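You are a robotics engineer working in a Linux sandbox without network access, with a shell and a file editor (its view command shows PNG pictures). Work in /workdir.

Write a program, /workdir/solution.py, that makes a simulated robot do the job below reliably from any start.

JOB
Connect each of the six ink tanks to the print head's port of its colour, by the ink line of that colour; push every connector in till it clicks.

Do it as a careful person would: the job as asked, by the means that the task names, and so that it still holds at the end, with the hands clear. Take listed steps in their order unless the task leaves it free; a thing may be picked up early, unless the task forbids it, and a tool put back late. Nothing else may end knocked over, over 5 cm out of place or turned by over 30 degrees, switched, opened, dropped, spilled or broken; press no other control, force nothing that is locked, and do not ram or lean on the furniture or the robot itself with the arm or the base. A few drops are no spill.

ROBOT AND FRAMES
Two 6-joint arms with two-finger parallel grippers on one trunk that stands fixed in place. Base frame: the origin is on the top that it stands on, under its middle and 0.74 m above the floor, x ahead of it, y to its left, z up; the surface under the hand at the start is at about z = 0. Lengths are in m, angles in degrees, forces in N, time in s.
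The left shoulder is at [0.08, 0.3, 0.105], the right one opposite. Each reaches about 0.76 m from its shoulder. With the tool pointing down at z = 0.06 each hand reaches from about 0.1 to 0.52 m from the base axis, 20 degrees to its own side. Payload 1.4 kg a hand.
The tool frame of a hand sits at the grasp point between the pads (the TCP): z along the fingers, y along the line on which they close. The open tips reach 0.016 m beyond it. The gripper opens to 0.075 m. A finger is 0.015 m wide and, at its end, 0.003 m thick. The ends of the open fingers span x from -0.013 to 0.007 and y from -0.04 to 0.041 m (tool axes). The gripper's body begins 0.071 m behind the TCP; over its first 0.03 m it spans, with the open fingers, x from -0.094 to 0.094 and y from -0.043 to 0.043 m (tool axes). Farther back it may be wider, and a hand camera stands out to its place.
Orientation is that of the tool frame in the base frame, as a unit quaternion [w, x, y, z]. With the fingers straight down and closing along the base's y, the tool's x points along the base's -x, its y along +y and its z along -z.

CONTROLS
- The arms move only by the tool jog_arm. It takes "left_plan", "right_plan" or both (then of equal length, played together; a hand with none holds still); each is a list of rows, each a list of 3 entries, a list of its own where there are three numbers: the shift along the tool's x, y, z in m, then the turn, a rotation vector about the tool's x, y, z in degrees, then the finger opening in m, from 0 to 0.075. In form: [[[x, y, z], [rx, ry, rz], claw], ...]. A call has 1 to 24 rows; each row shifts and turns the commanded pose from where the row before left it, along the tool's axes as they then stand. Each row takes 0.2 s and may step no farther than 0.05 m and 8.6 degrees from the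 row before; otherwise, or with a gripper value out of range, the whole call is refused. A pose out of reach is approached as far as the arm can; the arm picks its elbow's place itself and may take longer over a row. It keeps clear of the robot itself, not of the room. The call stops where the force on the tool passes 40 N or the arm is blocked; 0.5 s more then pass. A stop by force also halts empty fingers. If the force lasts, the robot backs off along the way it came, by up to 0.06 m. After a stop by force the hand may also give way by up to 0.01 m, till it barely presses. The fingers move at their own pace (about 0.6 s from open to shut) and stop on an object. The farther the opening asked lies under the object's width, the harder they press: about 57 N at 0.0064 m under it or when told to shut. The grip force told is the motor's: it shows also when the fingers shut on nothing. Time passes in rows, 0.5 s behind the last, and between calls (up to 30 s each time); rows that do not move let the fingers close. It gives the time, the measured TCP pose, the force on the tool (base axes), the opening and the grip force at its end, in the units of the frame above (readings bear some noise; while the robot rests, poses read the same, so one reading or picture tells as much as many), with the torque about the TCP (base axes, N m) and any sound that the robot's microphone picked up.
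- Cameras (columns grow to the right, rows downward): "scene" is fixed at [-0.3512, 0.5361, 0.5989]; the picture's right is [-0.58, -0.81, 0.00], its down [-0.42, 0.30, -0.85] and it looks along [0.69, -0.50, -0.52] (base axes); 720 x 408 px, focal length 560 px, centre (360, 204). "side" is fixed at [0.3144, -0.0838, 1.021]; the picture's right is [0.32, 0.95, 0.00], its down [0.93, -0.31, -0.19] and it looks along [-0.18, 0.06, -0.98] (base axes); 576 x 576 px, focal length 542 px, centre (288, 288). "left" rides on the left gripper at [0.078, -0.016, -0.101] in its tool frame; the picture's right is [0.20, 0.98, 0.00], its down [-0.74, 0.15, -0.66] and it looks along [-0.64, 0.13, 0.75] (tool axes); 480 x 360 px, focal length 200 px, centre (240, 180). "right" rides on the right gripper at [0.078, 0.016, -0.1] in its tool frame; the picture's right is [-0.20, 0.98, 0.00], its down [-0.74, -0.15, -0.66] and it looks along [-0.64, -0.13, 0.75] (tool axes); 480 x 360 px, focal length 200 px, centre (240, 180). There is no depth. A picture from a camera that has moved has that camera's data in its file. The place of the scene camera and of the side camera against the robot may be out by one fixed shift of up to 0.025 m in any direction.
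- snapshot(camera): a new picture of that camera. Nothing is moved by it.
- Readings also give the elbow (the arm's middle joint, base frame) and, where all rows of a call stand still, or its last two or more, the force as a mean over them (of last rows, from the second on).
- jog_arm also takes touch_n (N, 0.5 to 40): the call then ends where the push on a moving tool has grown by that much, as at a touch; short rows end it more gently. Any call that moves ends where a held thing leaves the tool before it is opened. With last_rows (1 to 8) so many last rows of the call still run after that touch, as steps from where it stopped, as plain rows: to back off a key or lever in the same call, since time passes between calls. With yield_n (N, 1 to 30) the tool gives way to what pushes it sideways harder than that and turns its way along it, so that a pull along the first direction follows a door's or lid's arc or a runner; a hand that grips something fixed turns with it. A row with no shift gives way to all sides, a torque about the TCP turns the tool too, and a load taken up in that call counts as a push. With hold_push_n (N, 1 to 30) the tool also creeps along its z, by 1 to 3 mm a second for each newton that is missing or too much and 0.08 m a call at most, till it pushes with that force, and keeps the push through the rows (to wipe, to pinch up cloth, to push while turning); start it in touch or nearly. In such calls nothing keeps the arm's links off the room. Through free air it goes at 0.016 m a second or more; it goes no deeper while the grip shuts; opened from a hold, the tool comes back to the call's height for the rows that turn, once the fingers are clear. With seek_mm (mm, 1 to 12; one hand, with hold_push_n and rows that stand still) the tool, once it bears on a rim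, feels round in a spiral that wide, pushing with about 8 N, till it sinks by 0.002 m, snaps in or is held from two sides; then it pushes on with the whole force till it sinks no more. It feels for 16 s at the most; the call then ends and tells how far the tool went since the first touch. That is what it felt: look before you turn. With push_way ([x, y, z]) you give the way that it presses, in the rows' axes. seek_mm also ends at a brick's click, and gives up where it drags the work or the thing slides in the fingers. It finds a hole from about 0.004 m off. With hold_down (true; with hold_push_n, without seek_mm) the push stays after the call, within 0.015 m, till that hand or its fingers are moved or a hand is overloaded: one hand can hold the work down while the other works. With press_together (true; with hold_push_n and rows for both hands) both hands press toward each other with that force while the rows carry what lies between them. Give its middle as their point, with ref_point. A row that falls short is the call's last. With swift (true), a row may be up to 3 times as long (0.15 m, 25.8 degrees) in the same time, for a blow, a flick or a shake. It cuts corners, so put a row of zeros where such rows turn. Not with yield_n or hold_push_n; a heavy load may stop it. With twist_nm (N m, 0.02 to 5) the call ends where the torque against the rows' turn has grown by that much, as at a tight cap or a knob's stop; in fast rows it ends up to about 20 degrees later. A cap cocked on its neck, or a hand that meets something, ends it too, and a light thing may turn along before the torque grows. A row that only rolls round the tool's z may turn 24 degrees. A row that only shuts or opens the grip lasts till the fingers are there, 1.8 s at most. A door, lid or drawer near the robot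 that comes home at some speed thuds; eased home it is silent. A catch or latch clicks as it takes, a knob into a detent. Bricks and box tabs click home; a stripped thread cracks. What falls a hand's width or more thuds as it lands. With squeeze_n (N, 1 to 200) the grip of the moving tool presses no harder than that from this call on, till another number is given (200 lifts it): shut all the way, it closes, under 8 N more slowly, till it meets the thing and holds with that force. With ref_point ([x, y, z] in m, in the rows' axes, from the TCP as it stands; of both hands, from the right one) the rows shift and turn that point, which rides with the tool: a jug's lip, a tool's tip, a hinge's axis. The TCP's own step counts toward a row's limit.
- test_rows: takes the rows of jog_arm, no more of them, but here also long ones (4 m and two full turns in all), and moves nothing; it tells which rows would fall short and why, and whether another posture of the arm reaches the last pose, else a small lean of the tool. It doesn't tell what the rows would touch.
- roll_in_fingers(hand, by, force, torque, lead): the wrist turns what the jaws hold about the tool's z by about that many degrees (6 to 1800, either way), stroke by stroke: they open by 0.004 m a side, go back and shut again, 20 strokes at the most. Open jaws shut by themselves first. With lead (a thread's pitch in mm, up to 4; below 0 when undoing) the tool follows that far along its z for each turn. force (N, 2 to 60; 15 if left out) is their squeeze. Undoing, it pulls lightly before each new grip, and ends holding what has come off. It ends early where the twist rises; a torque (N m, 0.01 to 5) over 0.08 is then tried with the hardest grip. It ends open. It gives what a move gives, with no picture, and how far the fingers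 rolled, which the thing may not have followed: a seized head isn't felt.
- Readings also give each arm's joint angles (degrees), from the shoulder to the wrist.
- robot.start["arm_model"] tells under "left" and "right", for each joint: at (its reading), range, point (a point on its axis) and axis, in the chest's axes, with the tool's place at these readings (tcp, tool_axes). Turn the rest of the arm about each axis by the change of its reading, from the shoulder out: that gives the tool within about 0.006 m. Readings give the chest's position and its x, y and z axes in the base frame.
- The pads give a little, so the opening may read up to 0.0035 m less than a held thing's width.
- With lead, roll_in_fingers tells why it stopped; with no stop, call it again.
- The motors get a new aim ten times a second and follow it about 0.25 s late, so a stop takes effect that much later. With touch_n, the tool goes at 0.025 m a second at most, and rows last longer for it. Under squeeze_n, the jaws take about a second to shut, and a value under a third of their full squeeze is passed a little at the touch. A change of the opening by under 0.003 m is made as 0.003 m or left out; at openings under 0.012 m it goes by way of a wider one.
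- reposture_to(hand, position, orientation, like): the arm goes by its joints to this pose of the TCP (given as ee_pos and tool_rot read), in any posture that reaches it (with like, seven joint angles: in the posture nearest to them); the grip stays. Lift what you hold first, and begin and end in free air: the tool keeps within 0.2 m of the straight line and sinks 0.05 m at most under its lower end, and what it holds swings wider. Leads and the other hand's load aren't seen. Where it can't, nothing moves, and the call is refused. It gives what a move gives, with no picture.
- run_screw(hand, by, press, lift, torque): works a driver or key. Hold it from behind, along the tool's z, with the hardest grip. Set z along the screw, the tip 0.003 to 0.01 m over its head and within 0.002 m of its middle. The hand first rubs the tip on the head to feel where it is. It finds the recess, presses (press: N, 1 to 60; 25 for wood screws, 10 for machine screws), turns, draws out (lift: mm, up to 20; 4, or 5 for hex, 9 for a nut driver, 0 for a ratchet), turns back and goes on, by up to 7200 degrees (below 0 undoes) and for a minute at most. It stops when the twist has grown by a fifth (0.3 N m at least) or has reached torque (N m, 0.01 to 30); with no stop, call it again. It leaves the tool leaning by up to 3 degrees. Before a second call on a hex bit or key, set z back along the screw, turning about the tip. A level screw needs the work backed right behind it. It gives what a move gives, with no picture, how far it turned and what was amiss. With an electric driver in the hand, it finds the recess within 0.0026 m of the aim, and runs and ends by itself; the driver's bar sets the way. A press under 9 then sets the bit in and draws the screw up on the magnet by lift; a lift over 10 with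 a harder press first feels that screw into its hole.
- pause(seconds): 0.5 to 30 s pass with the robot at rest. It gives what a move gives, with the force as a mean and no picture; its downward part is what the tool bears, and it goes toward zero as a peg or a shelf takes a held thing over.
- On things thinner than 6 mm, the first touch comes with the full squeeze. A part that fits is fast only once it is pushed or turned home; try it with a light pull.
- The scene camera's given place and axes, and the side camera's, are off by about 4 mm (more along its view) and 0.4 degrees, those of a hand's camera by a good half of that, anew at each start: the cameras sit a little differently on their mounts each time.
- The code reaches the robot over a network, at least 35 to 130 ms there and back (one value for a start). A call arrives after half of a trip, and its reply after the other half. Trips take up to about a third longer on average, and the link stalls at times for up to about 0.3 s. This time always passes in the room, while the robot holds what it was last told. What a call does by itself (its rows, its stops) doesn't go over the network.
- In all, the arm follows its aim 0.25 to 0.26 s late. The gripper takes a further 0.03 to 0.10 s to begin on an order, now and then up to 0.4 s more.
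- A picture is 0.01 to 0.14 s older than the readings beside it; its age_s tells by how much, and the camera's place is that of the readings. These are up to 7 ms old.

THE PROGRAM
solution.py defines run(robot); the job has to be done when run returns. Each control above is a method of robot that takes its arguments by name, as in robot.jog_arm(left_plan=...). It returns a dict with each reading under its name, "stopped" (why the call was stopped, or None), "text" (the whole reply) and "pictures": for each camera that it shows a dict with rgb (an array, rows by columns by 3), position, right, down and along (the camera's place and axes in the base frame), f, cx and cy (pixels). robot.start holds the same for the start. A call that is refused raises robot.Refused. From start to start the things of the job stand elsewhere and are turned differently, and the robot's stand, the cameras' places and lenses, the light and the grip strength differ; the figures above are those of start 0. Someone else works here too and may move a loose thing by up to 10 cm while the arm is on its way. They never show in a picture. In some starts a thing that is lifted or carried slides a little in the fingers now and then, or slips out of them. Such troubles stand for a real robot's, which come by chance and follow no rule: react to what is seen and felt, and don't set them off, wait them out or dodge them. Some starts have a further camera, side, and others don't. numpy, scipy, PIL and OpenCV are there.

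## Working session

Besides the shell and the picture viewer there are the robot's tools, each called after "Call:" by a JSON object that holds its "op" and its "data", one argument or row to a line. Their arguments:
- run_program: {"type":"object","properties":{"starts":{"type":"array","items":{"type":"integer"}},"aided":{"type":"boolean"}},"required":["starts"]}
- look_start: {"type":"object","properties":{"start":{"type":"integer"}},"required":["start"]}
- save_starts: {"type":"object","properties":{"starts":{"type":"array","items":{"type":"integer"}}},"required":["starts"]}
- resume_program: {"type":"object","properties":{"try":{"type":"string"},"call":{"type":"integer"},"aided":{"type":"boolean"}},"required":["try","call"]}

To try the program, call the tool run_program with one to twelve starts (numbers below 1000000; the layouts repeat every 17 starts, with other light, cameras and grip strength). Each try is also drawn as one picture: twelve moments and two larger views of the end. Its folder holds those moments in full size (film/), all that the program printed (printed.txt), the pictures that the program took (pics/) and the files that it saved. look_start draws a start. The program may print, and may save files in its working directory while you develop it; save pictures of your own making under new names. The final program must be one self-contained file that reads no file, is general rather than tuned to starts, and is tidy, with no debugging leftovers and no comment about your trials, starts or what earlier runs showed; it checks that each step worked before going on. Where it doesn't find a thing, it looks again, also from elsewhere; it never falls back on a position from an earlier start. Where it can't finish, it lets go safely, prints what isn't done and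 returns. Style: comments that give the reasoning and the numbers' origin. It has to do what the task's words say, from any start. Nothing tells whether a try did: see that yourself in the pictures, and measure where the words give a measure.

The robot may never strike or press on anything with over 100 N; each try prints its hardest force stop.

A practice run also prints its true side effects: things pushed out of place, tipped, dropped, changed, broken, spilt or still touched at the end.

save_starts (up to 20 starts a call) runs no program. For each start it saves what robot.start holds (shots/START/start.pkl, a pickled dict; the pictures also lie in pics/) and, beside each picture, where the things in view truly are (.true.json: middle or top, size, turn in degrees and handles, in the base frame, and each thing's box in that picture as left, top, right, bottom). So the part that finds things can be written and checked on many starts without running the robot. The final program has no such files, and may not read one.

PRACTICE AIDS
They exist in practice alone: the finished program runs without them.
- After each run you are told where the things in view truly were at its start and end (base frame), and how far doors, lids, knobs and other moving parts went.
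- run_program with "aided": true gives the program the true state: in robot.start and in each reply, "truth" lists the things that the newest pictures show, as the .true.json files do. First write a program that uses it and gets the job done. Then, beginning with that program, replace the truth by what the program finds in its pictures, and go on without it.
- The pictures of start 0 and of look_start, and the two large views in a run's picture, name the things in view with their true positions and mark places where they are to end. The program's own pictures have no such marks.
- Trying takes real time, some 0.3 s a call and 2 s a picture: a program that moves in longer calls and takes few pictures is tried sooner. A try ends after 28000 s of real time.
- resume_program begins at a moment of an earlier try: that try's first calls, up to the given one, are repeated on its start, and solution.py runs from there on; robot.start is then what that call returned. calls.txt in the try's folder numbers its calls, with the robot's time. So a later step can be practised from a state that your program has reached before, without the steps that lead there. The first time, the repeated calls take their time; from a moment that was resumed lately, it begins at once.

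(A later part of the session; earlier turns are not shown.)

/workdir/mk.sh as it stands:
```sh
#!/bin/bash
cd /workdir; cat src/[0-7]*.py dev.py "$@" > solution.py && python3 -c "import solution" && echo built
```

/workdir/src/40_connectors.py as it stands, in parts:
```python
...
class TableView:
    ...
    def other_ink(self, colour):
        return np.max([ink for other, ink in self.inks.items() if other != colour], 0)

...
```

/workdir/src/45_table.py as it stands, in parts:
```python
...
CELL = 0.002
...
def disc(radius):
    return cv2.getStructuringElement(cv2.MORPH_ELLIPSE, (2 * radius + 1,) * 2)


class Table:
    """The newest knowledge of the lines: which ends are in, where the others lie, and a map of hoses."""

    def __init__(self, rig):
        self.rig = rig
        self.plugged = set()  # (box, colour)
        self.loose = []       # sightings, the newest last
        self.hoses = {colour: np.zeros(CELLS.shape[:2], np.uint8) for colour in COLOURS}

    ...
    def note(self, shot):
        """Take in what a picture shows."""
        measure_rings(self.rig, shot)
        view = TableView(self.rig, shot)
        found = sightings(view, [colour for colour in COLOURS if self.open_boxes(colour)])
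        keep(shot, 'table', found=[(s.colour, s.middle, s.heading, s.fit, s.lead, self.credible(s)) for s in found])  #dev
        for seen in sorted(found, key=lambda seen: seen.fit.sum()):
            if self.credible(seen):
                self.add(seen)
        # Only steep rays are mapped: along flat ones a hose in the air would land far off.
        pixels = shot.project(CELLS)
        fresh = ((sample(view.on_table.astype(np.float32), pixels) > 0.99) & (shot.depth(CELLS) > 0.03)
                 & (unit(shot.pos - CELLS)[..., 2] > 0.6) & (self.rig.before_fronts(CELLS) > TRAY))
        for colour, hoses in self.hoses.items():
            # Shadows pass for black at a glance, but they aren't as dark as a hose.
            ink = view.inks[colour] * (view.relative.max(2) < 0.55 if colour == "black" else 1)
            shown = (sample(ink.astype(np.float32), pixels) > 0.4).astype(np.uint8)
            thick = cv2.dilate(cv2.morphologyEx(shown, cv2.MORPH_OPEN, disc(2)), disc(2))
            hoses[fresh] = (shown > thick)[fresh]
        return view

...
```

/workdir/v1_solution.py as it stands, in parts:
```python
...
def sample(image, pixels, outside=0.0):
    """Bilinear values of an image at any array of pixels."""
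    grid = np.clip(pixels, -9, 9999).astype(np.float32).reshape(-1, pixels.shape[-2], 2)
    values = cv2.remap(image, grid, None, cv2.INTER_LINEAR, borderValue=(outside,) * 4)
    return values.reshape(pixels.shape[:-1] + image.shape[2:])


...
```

```bash
cd /workdir && cat src/65_plug.py src/70_job.py dev.py e6.py
```

```text
# --------------------------------------------------------------------------- plugging in

# How far a joint's servo gives way per N m, measured by pushing. The wrist is so soft that a
# plain push of 20 N would tip the hand by over 15 degrees and wedge the connector.
SERVO_GIVE = np.radians([0.19, 0.19, 0.19, 5.3, 5.3, 5.3])
MOST_LEAD = 0.09  # the robot stops as blocked where the command leads the tool by 0.1 m
MOST_PUSH = 30.0  # N; push fits take up to about 25 N, and a call stops at 40 N


class Plugging:
    """Brings the connector in a hand into its port."""

    def __init__(self, cell, grasp, box, slot, middle, axis):
        self.cell, self.grasp, self.hand, self.box, self.slot = cell, grasp, grasp.hand, box, slot
        self.middle, self.axis = middle, axis  # of the connector, in tool axes
        self.bias = np.zeros(3)                # what the last picture adds to the arm's model
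        self.command = None                    # the pose that the servos aim at, while in touch
        self.torques = np.zeros(6)             # what they bear for the push
        self.clicked = False

    def frame(self):
        """Rows: into the port, to the left, up."""
        inward = self.cell.rig.inward(self.box)
        return np.array([inward, np.cross(UP, inward), UP])

    def tip(self):
        return self.middle + TIP * self.axis

    def pose(self, place):
        """The tool pose that holds the connector level, its tip at this place in the port's frame."""
        frame = self.frame()
        tilt = np.clip(np.arctan2(self.axis[2], -self.axis[0]), np.radians(41), np.radians(50))
        rot = tool_rot(heading_of(frame[0]), tilt)
        return self.cell.rig.port(self.box, self.slot) + place @ frame - self.bias - rot @ self.tip(), rot

    def place(self):
        """Where the tip is in the port's frame; a push bends the arm by more than its motors read."""
        pos, rot = self.hand.chain.pose(self.hand.q() - self.hand.arm.errors[1] * self.torques)
        return self.frame() @ (pos + rot @ self.tip() + self.bias - self.cell.rig.port(self.box, self.slot))

    def look(self, pitch):
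        """Measure the connector in the fingers and the ports beyond; False if it isn't there."""
        if not self.grasp.holds():
            log('   lost it', self.hand.reading('width'))  #dev
            return False
        rig, shot = self.cell.rig, self.hand.look()
        measure_rings(rig, shot)
        if len(shot.rings) > 2:
            rig.shots.append(shot)
            rig.solve(1)
        self.middle, self.axis, contrast = fit_held(shot, self.middle, self.axis, np.array([0.003, 0.003, 0.002, pitch]))
        pos, rot = self.hand.pose()
        self.bias = shot.from_tool(self.tip()) - pos - rot @ self.tip()
        keep(shot, 'held', held=(self.middle, self.axis), port=(self.box, self.slot)); log('   held', (self.middle * 1e3).round(1), 'tilt %.1f c %.2f' % (np.degrees(np.arctan2(self.axis[2], -self.axis[0])), contrast), 'rings', len(shot.rings), 'bias', (self.bias * 1e3).round(1), 'place', (self.place() * 1e3).round(1), 'w', self.hand.reading('width'))  #dev
        return contrast > 0.25

    def press(self, place, push=0.0, step=0.012):
        """Aim the servos so that the tip, resting at this place, pushes straight in with this force.

        The wrist's servo is aimed as far ahead as it will give way. What would take more lead
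        than that comes from the stiff joints alone, as a push that also bears down. Returns
        False after a stop.
        """
        hand = self.hand
        q = hand.chain.joints(*self.pose(place))
        pos, rot = hand.chain.pose(q)
        slopes = hand.chain.jacobian(q, pos + rot @ self.tip())[:3]
        ahead, _, upward = self.frame() @ slopes
        give = SERVO_GIVE + hand.arm.errors[1]
        beyond = max(push - MOST_LEAD / np.linalg.norm(hand.chain.jacobian(q, pos)[:3] @ (give * ahead)), 0)
        self.torques = push * ahead - beyond * ahead[3] / upward[3] * upward
        command = hand.chain.pose(hand.arm.read_joints(q) + give * self.torques)
        stopped = hand.jog(hand.rows([self.command, command], step))
        self.clicked |= place[0] > 0 and push >= 0 and "snap" in self.cell.reply.get("heard", "")
        self.command = command
        if stopped:
            self.command, self.torques = read_pose(self.cell.reply, hand.name), np.zeros(6)
        log('   press', (np.array(place) * 1e3).round(1), push, '->', (self.place() * 1e3).round(1), 'yt', np.degrees(yaw_tilt(hand.pose()[1])).round(1), 'F', hand.reading('ft_force'), self.cell.reply.get('heard', ''))  #dev
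        return not stopped

    def line_up(self, offset):
        """Close in on the port in short steps, so that the joints' friction keeps its sign."""
        for gap in (0.010, 0.008, 0.006, 0.005):
            self.hand.line(*self.pose(offset - [gap, 0, 0]))
            if gap < 0.009 and np.abs(self.place() - offset)[1:].max() < 0.0007:
                break
        log('   lined', (self.place() * 1e3).round(1))  #dev
        self.command = read_pose(self.cell.reply, self.hand.name)

    def enter(self, offset):
        """Slide the tip into the hole. On a miss the soft wrist lets it slide down the box's front."""
        self.press(offset + [0.009, 0, 0], step=0.003)
        depth, _, rise = self.place() - offset
        return self.clicked or (depth > 0.001 and depth + rise > -0.0005)

    def push_home(self):
        """Push harder and harder till it clicks, then ease off so that the hand won't spring."""
        place = self.place() * [1, 0.5, 0.5]
        for push in np.arange(3.0, MOST_PUSH + 1, 3.0):
            if self.clicked or not (self.grasp.holds() and self.press(place + [0.0015, 0, 0], push)):
                break
            place[0] = min(self.place()[0], SPIGOT + 0.006)
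        self.press(place)

    def draw_back(self):
        """Take the tip out again, with a light straight pull where it sticks; False if it stays in."""
        for pull in (0.0, 4.0, 8.0):
            place = self.place()
            self.press(place - [0.006, 0, 0], -pull)
            if self.place()[0] < place[0] - 0.003:
                break
        else:
            self.press(place)
            return False
        self.press(np.array([-0.016, 0.0, 0.0]), step=0.004)
        return True

    def run(self, allowed):
        """True once the connector is in its port; else the hand ends in front of it."""
        hand = self.hand
        over = np.array([-0.035, 0.0, 0.03])
        if not (hand.travel(*self.pose(over), allowed, 0.03) and self.look(0.05)):
            return False
        pushes = 0
        for offset in np.array([[0, 0, 0.5], [0, 0, 0.5], [0, 0, 4], [0, 0, -3]]) / 1000:
            hand.line(*self.pose(offset - [0.017, 0, 0]))
            if pushes == 2 or not self.look(0.035):
                break
            self.line_up(offset)
            if self.enter(offset):
                pushes += 1
                self.push_home()
            if self.clicked or not self.draw_back():
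                return True
        hand.line(*self.pose(over))
        return False
# --------------------------------------------------------------------------- the job

BOX_NAMES = ("tank", "print head")
MOST_MOVES = 16  # for one line; two to four are the rule
# Where the left hand looks from at first (the right one mirrored): x, y, z, yaw, tilt. The
# ports are seen from many sides, which is what tells the joints' errors apart.
FIRST_VIEWS = [(0.26, 0.36, 0.16, 0, 8), (0.28, 0.34, 0.10, -55, 35), (0.30, 0.20, 0.08, 0, 42), (0.30, 0.0, 0.10, 0, 42),
               (0.27, 0.08, 0.10, 55, 30), (0.26, 0.10, 0.16, 0, 8), (0.18, 0.10, 0.14, 0, 0), (0.18, 0.36, 0.14, 0, 8)]


class Job:
    def __init__(self, robot):
        self.cell = Cell(robot)
        self.rig, self.hands = self.cell.rig, self.cell.hands
        self.table = Table(self.rig)
        self.moves = dict.fromkeys(COLOURS, 0)
        self.hints = {colour: [] for colour in COLOURS}  # where a line's free ends should be by now
        self.searched = set()                            # lines sought in vain since their last move
        self.failures = []                               # (colour, place) of each grasp that came to nothing

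    # ---- looking

    def survey(self):
        """Find the ports and the lines; where that fails, look again from a little to either side."""
        for hand in self.hands.values():
            # The hands start close over the boxes: first straight back and up.
            hand.opening = 0.0
            hand.line(np.array([0.25, hand.pose()[0][1], 0.17]), tool_rot(0.0, np.radians(10)))
        shots = []
        for shift in ([0, 0, 0], [-0.02, -0.07, 0.02], [-0.02, 0.07, 0.02]):
            for hand in self.hands.values():
                for x, y, z, yaw, tilt in FIRST_VIEWS:
                    if hand.travel(np.add([x, hand.side * y, z], shift), tool_rot(hand.side * np.radians(yaw), np.radians(tilt))):
                        shots.append(hand.look())
            if find_boxes(self.rig, shots):
                # Steep pictures place things best, so they have the last word.
                for shot in sorted(shots, key=lambda shot: -shot.rot[2, 2]):
                    self.table.note(shot)
                return True
        return False

    def look_at(self, spot, yaws=(0, 45, -45, 90, -90)):
        """A picture of the table round a spot, from the first of these sides that a hand can reach."""
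        hands = sorted(self.hands.values(), key=lambda hand: abs(hand.chain.base[1] - spot[1]) - 0.25 * hand.at_work())
        for yaw in np.radians(yaws):
            for hand in hands:
                # At these tilts the spot shows between the picture's top and the fingertips.
                for tilt, ahead in ((8, 0.04), (8, 0.085), (-12, -0.02), (-12, -0.07)):
                    pos, rot = np.r_[spot[:2], 0.16] - ahead * level(yaw), tool_rot(yaw, np.radians(tilt))
                    if hand.can_stand(pos, rot, hand.opening) and hand.travel(pos, rot):
                        return self.table.note(hand.look())
        return None

    def locate(self, colour):
        """Look where a line's free ends should be, from three sides, and then all over its reach."""
        table, anchor = self.table, self.table.anchor(colour)
        centre = np.r_[0.3, self.rig.boxes[:, 1].mean(), 0.0]
        grid = [np.array([x, y, 0.0]) for x in (self.rig.boxes[:, 0].min() - 0.09, 0.22, 0.12) for y in np.arange(-0.6, 0.61, 0.2)]
        grid = [spot for spot in grid if np.linalg.norm(spot - (centre if anchor is None else anchor)) < 0.55]
        grid.sort(key=lambda spot: min(np.linalg.norm(spot - hint) for hint in self.hints[colour] or [centre]))
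        sides = ((0, 45, -45, 90, -90), (60, 30, 90), (-60, -30, -90))
        for spot, yaws in [(hint, yaws) for yaws in sides for hint in self.hints[colour]] + [(spot, sides[0]) for spot in grid]:
            if table.known(colour):
                return
            if all(np.linalg.norm(seen.middle - spot) > 0.08 for seen in table.ends(colour)):
                self.look_at(spot, yaws)
        if not table.known(colour):
            log(' NOT FOUND', colour)  #dev
            self.searched.add(colour)

    # ---- handling

    def sight(self, seen, grasp):
        """Bring the hand over a connector and measure it afresh from there; None if that fails."""
        hand, table = grasp.hand, self.table
        for _ in range(3):
            pos, rot = grasp.pose(seen.middle, seen.heading)
            if not hand.travel(pos + HOVER * UP, rot):
                return None
            view = table.note(hand.look())
            fresh = [new for new in table.ends(seen.colour) if new.shot is view.shot and np.linalg.norm(new.middle - seen.middle) < 0.15]
            # A hose may hide much of it from here, but it is enough to see that it still lies there.
            new = fresh[0] if fresh else fit_lying(view, seen.colour, seen.middle, seen.heading)
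            moved = np.linalg.norm(new.middle - seen.middle)
            log('   sight', bool(fresh), new.middle[:2], '%.0f' % np.degrees(new.heading), new.fit.round(2), 'moved %.1f' % (moved * 1e3)); tag('hover', used=(new.colour, new.middle, new.heading), prior=(seen.middle, seen.heading))  #dev
            if not fresh and (new.fit[0] < 0.52 or moved > 0.015):
                table.forget(seen.colour, seen.middle)
                return None
            if not grasp.possible(new.middle, new.heading, 0.001):
                log('   not possible')  #dev
                return None
            if moved < 0.015:
                return new
            seen = new
        return None

    @staticmethod
    def lower(hand, pos, rot):
        """Down to a pose on the table, gently at the last; False if something is in the way."""
        hand.line(pos + 0.02 * UP, rot)
        hand.settle(pos + 0.02 * UP, rot)
        if not hand.line(pos, rot, 0.005, touch_n=8):
            hand.settle(pos, rot, 0.002, 1)
        log('   down', ((hand.pose()[0] - pos) * 1e3).round(1), (hand.cell.reply['stopped'] or '')[:70])  #dev
        return hand.pose()[0][2] - pos[2] < 0.005

    @staticmethod
    def let_go(hand, away):
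        """Open the fingers, not so wide as to meet the neighbours, and leave by this shift."""
        hand.grip(0.028)
        pos, rot = hand.pose()
        hand.line(pos + away, rot)

    def close_on(self, grasp, middle, heading):
        """Lower the open hand and shut it; True if it holds what it should."""
        hand = grasp.hand
        if self.lower(hand, *grasp.pose(middle, heading)):
            hand.grip(0.0)
            log('   grip', hand.reading('width'))  #dev
            if grasp.holds():
                return True
        keep(hand.look(), 'failed')  #dev
        self.let_go(hand, HOVER * UP)
        return False

    def take(self, seen, grasp):
        """Pick a connector up. Returns its middle and axis in tool axes, or None."""
        hand = grasp.hand
        hand.opening = grasp.opening
        seen = self.sight(seen, grasp)
        if seen is None:
            return None
        self.table.forget(seen.colour, seen.middle)
        if not self.close_on(grasp, seen.middle, seen.heading):
            return None
        # Shut fingers have centred the connector and turned it into line with them.
        pos, rot = hand.pose()
        way = level(yaw_tilt(rot)[0] + grasp.shut().twist)
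        middle = rot.T @ (seen.middle + grasp.along * (level(seen.heading) - way) - pos) * [1, 0, 1]
        # Drawing it back along its hose frees its tip from under other hoses and keeps its own slack.
        back = 0.03 if hand.can_stand(pos + 0.01 * UP - 0.03 * way, rot, 0.015, 0.001, floor=False) else 0.008
        hand.line(pos + 0.012 * UP - back * way, rot)
        hand.line(pos + HOVER * UP - back * way, rot)
        return middle, unit(rot.T @ way * [1, 0, 1])

    def put_down(self, held, landing, allowed):
        """Lay what the hand holds at a landing, or else just below, a safe way from the boxes."""
        hand = held.hand
        if hand.reading("width") < 0.0005:
            return
        pos, rot = held.pose(*landing) if landing else hand.pose()
        if not (landing and hand.travel(pos + HOVER * UP, rot, allowed, 0.03)):
            pos, rot = hand.pose()
            pos[0] -= max(0.10 - self.rig.before_fronts(pos), 0)
            hand.line(pos, rot)
            pos[2] = held.pose(pos, 0.0)[0][2]
        self.lower(hand, pos, rot)
        self.let_go(hand, HOVER * UP)

    def carry(self, end, grasp, landing):
        """Take a free end to its landing or, without one, into its port."""
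        hand, table, colour = grasp.hand, self.table, end.colour
        others = [seen.middle for seen in table.ends(colour) if seen is not end.seen]
        held = self.take(end.seen, grasp)
        if held is None:
            self.failures.append((colour, end.seen.middle))
            return [end.seen.middle] + others
        table.forget(colour)
        reach = np.inf if end.anchor is None else max(HOSE_REACH + 0.01, np.linalg.norm(hand.pose()[0] - end.anchor) + 0.003)

        def allowed(places):
            return end.anchor is None or (np.linalg.norm(places - end.anchor, axis=-1) < reach).all()

        grasp, plugged = grasp.shut(), False
        if landing is None:
            plugged = Plugging(self.cell, grasp, end.box, table.slot(end.box, colour), *held).run(allowed)
        if plugged:
            table.plugged.add((end.box, colour))
            log(' PLUGGED', colour, end.box, 't', self.cell.reply['time_s'])  #dev
            self.let_go(hand, -0.055 * hand.pose()[1][:, 2])
        else:
            if landing is None:
                pos, rot = hand.pose()
                best = end.best_landing(grasp, end.landings(pos, yaw_tilt(rot)[0]))
                landing = best and best[1:]
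                log('   put down', landing)  #dev
            self.put_down(grasp, landing, allowed)
        # The other end is dragged along where the hose doesn't reach it any more.
        here = table.seat(end.box, colour, -COLLAR_END) if plugged else hand.pose()[0] * [1, 1, 0]
        others = [here + (other - here) * min((HOSE_REACH + COLLAR_END) / np.linalg.norm(other - here), 1) for other in others]
        return others if plugged else [here] + others

    def pull_by_hose(self, colour, lost):
        """Drag an end that can't be seen or taken where it lies into the open."""
        table = self.table
        others = [seen.middle for seen in table.ends(colour) if seen.middle is not lost]
        if lost is not None:
            self.look_at(lost)
        plan = hose_pull(self.cell, table, colour, lost)
        log(' pull', colour, lost, plan and (plan[0].hand.name, np.degrees([plan[0].twist, plan[0].tilt]).round(), plan[1], round(np.degrees(plan[2])), plan[3]))  #dev
        if plan is None:
            table.forget(colour)
            return self.hints[colour]
        grasp, point, heading, shift = plan
        hand = grasp.hand
        hand.opening = grasp.opening
        pos, rot = grasp.pose(point, heading)
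        if hand.travel(pos + HOVER * UP, rot):
            # From here the camera looks along the hose, so that its height makes no error across it.
            table.note(hand.look())
            points, _ = table.hose_spots(colour)
            if len(points) and np.linalg.norm(points - point, axis=1).min() < 0.03:
                point = points[np.argmin(np.linalg.norm(points - point, axis=1))]
                if grasp.possible(point, heading, 0.001) and self.close_on(grasp, point, heading):
                    pos, rot = grasp.pose(point, heading)
                    for place in (0.025 * UP, 0.025 * UP + shift, 0.006 * UP + shift):
                        hand.line(pos + place, rot, 0.015)
                    self.let_go(hand, HOVER * UP)
        table.forget(colour)
        return [(point if lost is None else lost) + shift] + others

    # ---- deciding

    def options(self, colour):
        """(cost, end, grasp, landing or None) of the moves that are open on a line."""
        table, found = self.table, []
        for seen, box in zip(table.ends(colour), table.open_boxes(colour)):
            end = End(self.cell, table, seen, box)
            failed = sum(other == colour and np.linalg.norm(place - seen.middle) < 0.04 for other, place in self.failures)
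            moves = [(cost + 3 * failed, grasp, None) for cost, grasp in end.plugging_grasps()]
            if min([move[0] for move in moves] + [np.inf]) > 2.5:
                moves += [(cost + 2 * failed, *move) for cost, *move in end.moving_grasps()]
            # Beyond this cost, pulling the end out by its hose is the better way.
            moves = [move for move in moves if move[0] < 11] or [(11, None, None)]
            cost, grasp, landing = min(moves, key=lambda move: move[0])
            found.append((cost + end.disturbance(), end, grasp, landing))
        return found

    def step(self):
        """Make the least troublesome move; False once none is left."""
        colours = [colour for colour in COLOURS if self.table.open_boxes(colour) and self.moves[colour] < MOST_MOVES]
        if not colours:
            return False
        for colour in colours:
            if colour not in self.searched:
                self.locate(colour)
        options = [option for colour in colours if self.table.known(colour) for option in self.options(colour)]
        cost, end, grasp, landing = min(options, key=lambda option: option[0], default=(0, None, None, None))
        colour = end.colour if end else colours[0]
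        if grasp: log(' choose', colour, 'cost %.1f' % cost, end.seen.middle[:2], '%.0f' % np.degrees(end.seen.heading), 'box', end.box, grasp.hand.name, np.degrees([grasp.twist, grasp.tilt]).round(), landing and (landing[0][:2], round(np.degrees(landing[1]))), 'tangle %.1f dist %.1f' % (end.tangle(end.seen.middle, end.seen.heading), end.disturbance()), 't', self.cell.reply['time_s'], '#', len(SHOTS))  #dev
        self.hints[colour] = self.carry(end, grasp, landing) if grasp else self.pull_by_hose(colour, end and end.seen.middle)
        self.moves[colour] += 1
        self.searched.discard(colour)
        return True

    def run(self):
        if not self.survey():
            print("Not done: the ports were not found.")
            return
        log('boxes', self.rig.boxes.ravel(), len(self.table.loose), 'loose')  #dev
        while self.step():
            pass
        for box in (0, 1):  #dev
            for slot in (1, 4):  #dev
                self.look_at(self.rig.port(box, slot) - 0.06 * self.rig.inward(box)); tag('final')  #dev
        for hand in self.hands.values():
            hand.travel(*hand.rest)
        print("plugged", len(self.table.plugged), "t", self.cell.reply["time_s"])
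# ---- dev helpers
import pickle, time
np.set_printoptions(precision=4,suppress=True,linewidth=220)
LOGF=None; SHOTS=[]
def log(*a):
    global LOGF
    if LOGF is None: LOGF=open('dev.txt','w')
    print(*a,file=LOGF,flush=True)
D=np.radians
TRUTH=[None]
def note_truth(r): TRUTH[0]=[t for t in r.get('truth',[]) if 'connector' in t['name']]
def tag(t,**k): SHOTS[-1].update(tag=t,**k)
def keep(shot,tag,**extra):
    SHOTS.append(dict(truth=getattr(shot,'truth',None),tag=tag,hand=shot.arm.hand,rgb=shot.rgb,f=shot.f,centre=shot.centre,q=shot.q,opening=shot.opening,pos=shot.pos,rot=shot.rot,tool_pos=shot.tool_pos,tool_rot=shot.tool_rot,**extra))
def save_shots(cell):
    pickle.dump(dict(shots=SHOTS,start=cell.robot.start,errors={h:a.errors for h,a in cell.rig.arms.items()},boxes=cell.rig.boxes,colours=cell.rig.colours),open('shots.pkl','wb'))
def extras(r): return {k:v for k,v in r.items() if not k.startswith(('left_','right_','chest','text','pictures','stopped','time_s','truth')) and 'joints allow' not in k}
def conns(truth): return [t for t in truth if 'connector' in t['name']]

_look=Hand.look
def _look2(self):
    s=_look(self); s.truth=TRUTH[0]; return s
Hand.look=_look2
def run(robot):
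    job=Job(robot)
    try: job.run()
    except Exception:
        import traceback; log(traceback.format_exc()); print(traceback.format_exc()[-600:])
    finally: save_shots(job.cell)
```

```bash
cd /workdir && cat t13.py devload.py fake.py sh.py lg.sh ls_shots.py t14.py
```

```text
import solution as M, numpy as np, pickle, time, sys, cv2
from fake import Fake
M.log=print
def load(st):
    L,T,S=pickle.load(open(f'runs/007_start{st}/data.pkl','rb')); return L
ims=[]
for st in eval(sys.argv[1]):
    job=M.Job(Fake(st)); L=load(st)
    S=dict(job.cell.robot.start); S['pictures']={h:p for t,h,p,r in L if t=='start'}
    sv=[M.Shot(job.rig.arms[h],pic,r[h+'_width']) for t,h,pic,r in L if t=='survey']
    M.find_boxes(job.rig,sv)
    for s in sorted(sv,key=lambda s:-s.rot[2,2]): job.table.note(s)
    print(st,len(job.table.loose)); t=time.time()
    for c in M.COLOURS:
        if job.table.known(c):
            for cost,end,g,land in job.options(c): print('  ',c,end.box,'%.1f'%cost,end.seen.middle[:2],g and (g.hand.name,g.purpose,np.degrees([g.twist,g.tilt]).round()),'tangle %.1f dist %.1f'%(end.tangle(end.seen.middle,end.seen.heading),end.disturbance()))
    print('%.1fs'%(time.time()-t))
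    k=np.zeros(M.CELLS.shape,np.uint8)
    for c,col in dict(cyan=(255,200,0),magenta=(255,0,255),yellow=(0,255,255),orange=(0,128,255),green=(0,200,0),black=(255,255,255)).items():
        k[job.table.hoses[c]>0]=col
        for e in job.table.ends(c): cv2.circle(k,tuple(((e.middle-M.CELLS[0,0])/M.CELL)[1::-1].astype(int).tolist()),5,col,1)
    ims.append(k[::-1,::-1])
    p=M.hose_pull(job.cell,job.table,'black',None); print(p and p[1:])
    if len(sys.argv)>2:
        for h in job.hands.values(): h.go(*h.rest)
        job.step(); job.pull_by_hose('cyan',None)
cv2.imwrite('viz/a.png',np.vstack([np.hstack(ims[i:i+2]) for i in range(0,len(ims)-1,2)]) if len(ims)>1 else ims[0])
import pickle,glob,time,sys
for f in sorted(glob.glob('src/[0-7]*.py')): exec(compile(open(f).read(),f,'exec'))
np.set_printoptions(precision=4,suppress=True,linewidth=200)
DATA=[1,3,4,6,10,11,12,13,14,16]
def load(st):
    L,T,S=pickle.load(open(f'runs/007_start{st}/data.pkl','rb'))
    S['pictures']={h:p for t,h,p,r in L if t=='start'}
    rig=Rig(S); shots=[]
    for tag,h,pic,r in L:
        s=Shot(rig.arms[h],pic,r[h+'_width']); s.tag=tag; shots.append(s)
    return rig,shots,T
def reload_run(d):
    d=pickle.load(open(d+'/shots.pkl','rb')); rig=Rig(d['start']); rig.boxes=d['boxes']; rig.colours=d['colours']; shots=[]
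    for h,e in d['errors'].items(): rig.arms[h].errors=e if len(e)==3 else e[[0,1,3]]
    for l in d['shots']:
        s=Shot.__new__(Shot); s.__dict__.update(l); s.arm=rig.arms[l['hand']]; s.rings=[]; s.terms=s.arm.error_terms(s.q); s.true_q=s.arm.true_joints(s.q); shots.append(s)
    return rig,shots
def draw_conn(im,shot,middle,axis,scale,off=(0,0),parts=(1,2,3),col=(0,0,255)):
    for i in parts:
        px=(outline(shot,middle,axis,i)-off+0.5)*scale-0.5
        cv2.polylines(im,[cv2.convexHull(np.round(px*16).astype(np.int32))],True,col,1,cv2.LINE_AA,4)
# kinematic stand-in for the robot: checks code paths without the simulator
import pickle,numpy as np,solution as S
from scipy.spatial.transform import Rotation
class Fake:
    class Refused(Exception): pass
    def __init__(s,st):
        s.start=pickle.load(open(f'shots/{st}/start.pkl','rb')); s.r=dict(s.start); s.P={h:S.read_pose(s.r,h) for h in S.SIDE}; s.n=0
    def jog_arm(s,**k):
        s.n+=1
        for h in S.SIDE:
            rows=k.get(h+'_plan',[]); assert len(rows)<=24
            for d,r,w in rows:
                assert np.linalg.norm(d)<=0.05 and np.linalg.norm(r)<=8.6
                p,R=s.P[h]; s.P[h]=(p+R@d,R@S.turn(np.radians(r))); s.r[h+'_width']=w
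            x,y,z,w=Rotation.from_matrix(s.P[h][1]).as_quat(); s.r[h+'_ee_pos']=list(s.P[h][0]); s.r[h+'_tool_rot']=[w,x,y,z]
        s.r=dict(s.r,stopped=None); return s.r
    def snapshot(s,camera): return dict(pictures={camera:s.start['pictures'][camera]},truth=[])
if __name__=='__main__':
    import time; t=time.time(); f=Fake(1); c=S.Cell(f); S.survey(c); print(f.n,time.time()-t,open('dev.txt').read())
# usage: sh.py scale crop(0/1) run:idx,idx run:idx ...
import sys,pickle,cv2
from mont import *
sc=float(sys.argv[1]); crop=int(sys.argv[2]); ims=[];labs=[]
for a in sys.argv[3:]:
    r,idx=a.split(':'); L=pickle.load(open('runs/'+r+'/shots.pkl','rb'))['shots']
    for i in eval('['+idx+']'):
        if i<len(L): ims.append((L[i]['rgb'][70:220,150:350] if crop else L[i]['rgb'][:270])[...,::-1].copy()); labs.append(f"{r[-3:]} {i} {L[i]['tag']}")
mont(ims,int(1700//(ims[0].shape[1]*sc)),'viz/a.png',sc,labs)
#!/bin/bash
# compact log: drop press lines except those with snap / last
grep -v "^   press\|^   lined" "$1/dev.txt" | cut -c1-${2:-150}
import sys,pickle,numpy as np
np.set_printoptions(precision=3,suppress=True,linewidth=200)
d=pickle.load(open(sys.argv[1]+'/shots.pkl','rb')); L=d['shots']
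for i in eval(sys.argv[2]):
    if i<len(L): l=L[i]; print(i,l['tag'],l['hand'],l['tool_pos'],[(c,m[:2],round(np.degrees(h))) for c,m,h in l.get('found',[])])
exec(open('devload.py').read())
from mont import *
ims=[];labs=[]
for a in sys.argv[1:]:
    r,idx=a.split(':'); rig,shots=reload_run('runs/'+r)
    for i in eval('['+idx+']'):
        s=shots[i]; t=time.time(); v=TableView(rig,s); F=sightings(v); 
        print(r,i,'%.1fs'%(time.time()-t),[(f.colour[:3],f.middle[:2].round(3).tolist(),round(np.degrees(f.heading)),f.fit.round(2).tolist(),round(f.lead,3)) for f in F])
        im=cv2.resize(s.rgb[:250,:,::-1],None,fx=1.15,fy=1.15); 
        for f in F: draw_conn(im,s,f.middle,level(f.heading),1.15)
        k=np.zeros(s.rgb.shape,np.float32)
        for c,col in dict(cyan=(255,200,0),magenta=(255,0,255),yellow=(0,255,255),orange=(0,128,255),green=(0,200,0),black=(255,255,255)).items(): k+=(v.inks[c]*v.on_table)[...,None]*col
        ims+=[im,cv2.resize(k[:250].clip(0,255).astype(np.uint8),None,fx=1.15,fy=1.15)][:int(1+('K' in os.environ))] if (os:=__import__('os')) else 0; labs+=[f'{r[-3:]} {i}']*(len(ims)-len(labs))
mont(ims,3,'viz/a.png',1.0,labs)
```

```bash
cd /workdir && python3 - <<'E'
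import re
s=open('src/45_table.py').read()
old=s[s.index("        for colour, hoses in self.hoses.items():\n            # Shadows"):s.index("        return view")]
new='''        for colour, hoses in self.hoses.items():
            ink = view.inks[colour]
            if colour == "black":  # shadows pass for black at a glance, but they aren't as dark, and hug connectors
                bodies = cv2.morphologyEx((view.other_ink(colour) > 0.5).astype(np.uint8), cv2.MORPH_OPEN, disc(3))
                ink = ink * (view.relative.max(2) < 0.55) * (1 - cv2.dilate(bodies, disc(4)))
            hoses[fresh] = long_and_thin(sample(ink.astype(np.float32), pixels) > 0.4)[fresh]
'''
s=s.replace(old,new)
s=s.replace('''class Table:''','''def long_and_thin(cells):
    """What is left of a map without blobs as thick as a connector and specks under 0.02 m long."""
    cells = cells.astype(np.uint8)
    thin = cells > cv2.dilate(cv2.morphologyEx(cells, cv2.MORPH_OPEN, disc(3)), disc(2))
    _, labels, sizes, _ = cv2.connectedComponentsWithStats(thin.astype(np.uint8))
    return thin & (np.hypot(sizes[:, cv2.CC_STAT_WIDTH], sizes[:, cv2.CC_STAT_HEIGHT]) * CELL > 0.02)[labels]


class Table:''')
open('src/45_table.py','w').write(s)
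E
./mk.sh e6.py && python3 t13.py "[1,12,4,13]"
```

```text
built
1 12
   cyan 0 7.0 [0.2592 0.3434] ('left', 'plug', array([ 0., 43.])) tangle 0.0 dist 7.0
   cyan 1 6.2 [ 0.2435 -0.1602] ('left', 'plug', array([ 0., 43.])) tangle 0.0 dist 5.2
   magenta 0 5.5 [0.3417 0.2755] ('left', 'move', array([0., 0.])) tangle 1.0 dist 2.1
   magenta 1 7.9 [ 0.351  -0.2264] ('right', 'plug', array([ 8., 43.])) tangle 0.0 dist 7.1
   yellow 0 5.2 [0.1746 0.1809] ('left', 'move', array([180.,   0.])) tangle 0.0 dist 1.7
   yellow 1 16.2 [ 0.1491 -0.3239] None tangle 0.0 dist 5.2
   orange 0 8.6 [0.2738 0.2631] ('left', 'move', array([0., 0.])) tangle 1.0 dist 4.5
   orange 1 5.8 [ 0.3051 -0.2365] ('right', 'plug', array([24., 43.])) tangle 0.0 dist 3.4
   green 0 10.9 [0.3147 0.4022] ('left', 'plug', array([ 8., 43.])) tangle 0.0 dist 10.1
   green 1 8.5 [ 0.3701 -0.0964] ('right', 'plug', array([24., 43.])) tangle 0.4 dist 4.5
   black 0 5.0 [0.3194 0.2026] ('right', 'plug', array([ 0., 43.])) tangle 0.6 dist 1.5
   black 1 5.8 [ 0.2675 -0.2958] ('right', 'plug', array([ 8., 43.])) tangle 0.0 dist 5.0
4.8s
(array([ 0.2818, -0.1066,  0.002 ]), np.float64(1.3085489764414886), array([-0.1013,  0.0429,  0.    ]))
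12 12
   cyan 0 9.3 [ 0.2593 -0.0439] ('right', 'plug', array([ 0., 43.])) tangle 1.0 dist 4.3
   cyan 1 5.3 [ 0.3392 -0.5391] ('right', 'plug', array([ 0., 43.])) tangle 0.0 dist 5.3
   magenta 0 2.4 [0.3443 0.0689] ('right', 'plug', array([ 0., 43.])) tangle 0.0 dist 1.4
   magenta 1 5.1 [ 0.371  -0.4341] ('right', 'plug', array([ 0., 43.])) tangle 0.0 dist 5.1
   yellow 0 8.6 [ 0.1962 -0.003 ] ('right', 'move', array([0., 0.])) tangle 1.0 dist 5.2
   yellow 1 3.5 [ 0.1079 -0.4987] ('right', 'plug', array([ 0., 43.])) tangle 0.0 dist 3.5
   orange 0 4.4 [0.2682 0.0643] ('right', 'plug', array([ 0., 43.])) tangle 0.0 dist 4.4
   orange 1 7.8 [ 0.3007 -0.4339] ('right', 'move', array([0., 0.])) tangle 1.0 dist 4.1
   green 0 7.3 [0.202  0.1425] ('right', 'plug', array([ 0., 43.])) tangle 0.0 dist 6.7
   green 1 4.3 [ 0.2265 -0.3621] ('right', 'plug', array([ 0., 43.])) tangle 0.0 dist 4.3
   black 0 6.2 [ 0.337  -0.0248] ('right', 'move', array([0., 0.])) tangle 1.0 dist 2.8
   black 1 5.5 [ 0.2858 -0.5237] ('right', 'plug', array([ 0., 43.])) tangle 0.0 dist 5.5
3.5s
(array([ 0.3414, -0.0701,  0.002 ]), np.float64(1.5114562336308384), array([ 0.0273, -0.1066,  0.    ]))
4 12
   cyan 0 9.8 [0.2854 0.1407] ('left', 'move', array([0., 0.])) tangle 1.0 dist 5.4
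   cyan 1 5.5 [ 0.274  -0.3587] ('right', 'plug', array([ 0., 43.])) tangle 0.0 dist 5.5
   magenta 0 2.3 [0.3887 0.2258] ('left', 'plug', array([-16.,  43.])) tangle 0.0 dist 0.7
   magenta 1 3.7 [ 0.3884 -0.278 ] ('right', 'plug', array([ 0., 43.])) tangle 0.0 dist 3.7
   yellow 0 7.5 [0.1882 0.0837] ('left', 'move', array([180.,   0.])) tangle 1.0 dist 3.3
   yellow 1 6.7 [ 0.1946 -0.4191] ('right', 'plug', array([ 0., 43.])) tangle 0.0 dist 6.7
   orange 0 6.9 [0.2669 0.2568] ('right', 'plug', array([ 0., 43.])) tangle 0.0 dist 5.9
   orange 1 5.8 [ 0.3153 -0.2439] ('right', 'plug', array([ 8., 43.])) tangle 0.0 dist 5.0
   green 0 3.8 [0.1837 0.2268] ('right', 'plug', array([ 0., 43.])) tangle 0.0 dist 3.5
   green 1 6.8 [ 0.2333 -0.274 ] ('right', 'plug', array([16., 43.])) tangle 0.0 dist 5.2
   black 0 2.9 [0.3471 0.1863] ('right', 'plug', array([ 0., 43.])) tangle 0.0 dist 1.9
   black 1 1.3 [ 0.3548 -0.3156] ('right', 'plug', array([ 0., 43.])) tangle 0.0 dist 1.3
1.9s
(array([ 0.3548, -0.1158,  0.002 ]), np.float64(1.5394867536371633), array([-0.11,  0.  ,  0.  ]))
13 12
   cyan 0 9.8 [0.2827 0.1309] ('left', 'move', array([180.,   0.])) tangle 1.0 dist 5.0
   cyan 1 6.7 [ 0.3398 -0.366 ] ('right', 'plug', array([ 0., 43.])) tangle 0.0 dist 6.7
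   magenta 0 2.5 [0.3426 0.2555] ('left', 'plug', array([-16.,  43.])) tangle 0.0 dist 0.9
   magenta 1 10.5 [ 0.3519 -0.2447] ('right', 'move', array([0., 0.])) tangle 1.0 dist 6.2
   yellow 0 7.7 [0.1745 0.342 ] ('left', 'move', array([0., 0.])) tangle 0.0 dist 5.3
   yellow 1 5.0 [ 0.1831 -0.1607] ('right', 'move', array([180.,   0.])) tangle 0.0 dist 1.3
   orange 0 6.9 [0.299  0.2805] ('left', 'plug', array([-16.,  43.])) tangle 0.0 dist 5.3
   orange 1 8.7 [ 0.2755 -0.2207] ('right', 'move', array([0., 0.])) tangle 0.5 dist 4.8
   green 0 8.0 [0.2496 0.3168] ('left', 'plug', array([-8., 43.])) tangle 0.0 dist 7.2
   green 1 7.4 [ 0.2355 -0.185 ] ('right', 'move', array([180.,   0.])) tangle 0.0 dist 3.9
   black 0 6.8 [0.3344 0.1792] ('left', 'move', array([0., 0.])) tangle 1.0 dist 2.5
   black 1 3.6 [ 0.2809 -0.3191] ('right', 'plug', array([ 8., 43.])) tangle 0.0 dist 2.8
5.7s
(array([ 0.286, -0.265,  0.002]), np.float64(1.569371305370564), array([-0.0537,  0.096 ,  0.    ]))
```

View /workdir/viz/a.png

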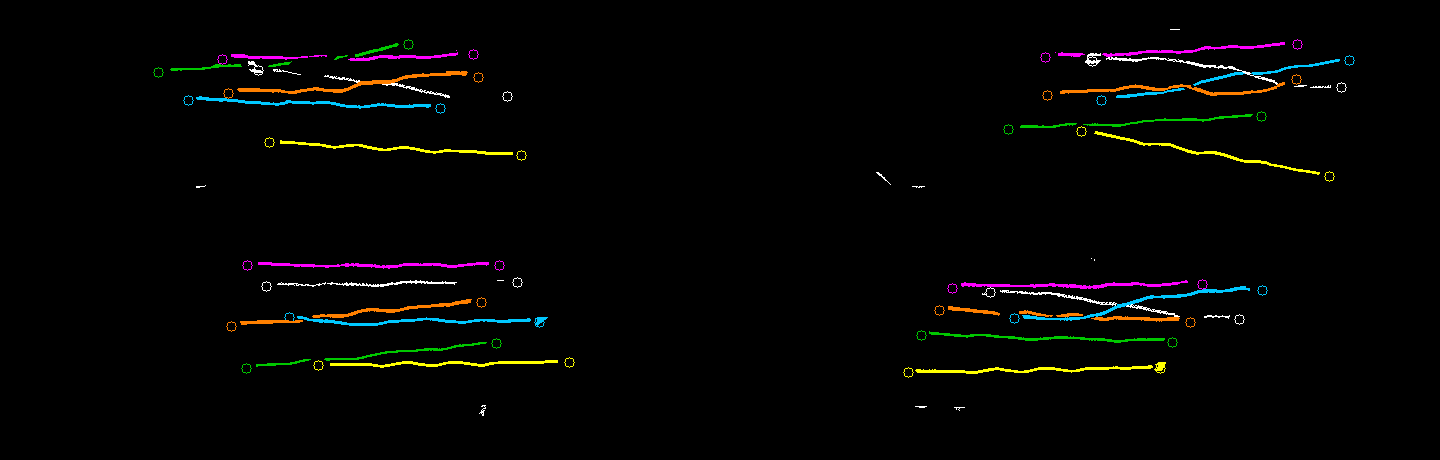

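```bash
cd /workdir && python3 t13.py "[1]" x 2>&1 | tail -20; cp solution.py v2a_solution.py
```

```text
1 12
   cyan 0 7.0 [0.2592 0.3434] ('left', 'plug', array([ 0., 43.])) tangle 0.0 dist 7.0
   cyan 1 6.2 [ 0.2435 -0.1602] ('left', 'plug', array([ 0., 43.])) tangle 0.0 dist 5.2
   magenta 0 5.5 [0.3417 0.2755] ('left', 'move', array([0., 0.])) tangle 1.0 dist 2.1
   magenta 1 7.9 [ 0.351  -0.2264] ('right', 'plug', array([ 8., 43.])) tangle 0.0 dist 7.1
   yellow 0 5.2 [0.1746 0.1809] ('left', 'move', array([180.,   0.])) tangle 0.0 dist 1.7
   yellow 1 16.2 [ 0.1491 -0.3239] None tangle 0.0 dist 5.2
   orange 0 8.6 [0.2738 0.2631] ('left', 'move', array([0., 0.])) tangle 1.0 dist 4.5
   orange 1 5.8 [ 0.3051 -0.2365] ('right', 'plug', array([24., 43.])) tangle 0.0 dist 3.4
   green 0 10.9 [0.3147 0.4022] ('left', 'plug', array([ 8., 43.])) tangle 0.0 dist 10.1
   green 1 8.5 [ 0.3701 -0.0964] ('right', 'plug', array([24., 43.])) tangle 0.4 dist 4.5
   black 0 5.0 [0.3194 0.2026] ('right', 'plug', array([ 0., 43.])) tangle 0.6 dist 1.5
   black 1 5.8 [ 0.2675 -0.2958] ('right', 'plug', array([ 8., 43.])) tangle 0.0 dist 5.0
4.5s
(array([ 0.2818, -0.1066,  0.002 ]), np.float64(1.3085489764414886), array([-0.1013,  0.0429,  0.    ]))
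 choose black cost 5.0 [0.3194 0.2026] 82 box 0 right [ 0. 43.] None tangle 0.6 dist 1.5 t 0.0 # 16
   sight False [0.3194 0.2026] 82 [0.5  0.35] moved 0.0
 pull cyan None ('left', array([180.,   0.]), array([ 0.2473, -0.0683,  0.002 ]), 83, array([-0.11,  0.  ,  0.  ]))
   down [-0.  0. -0.] 
   grip 0.0
```

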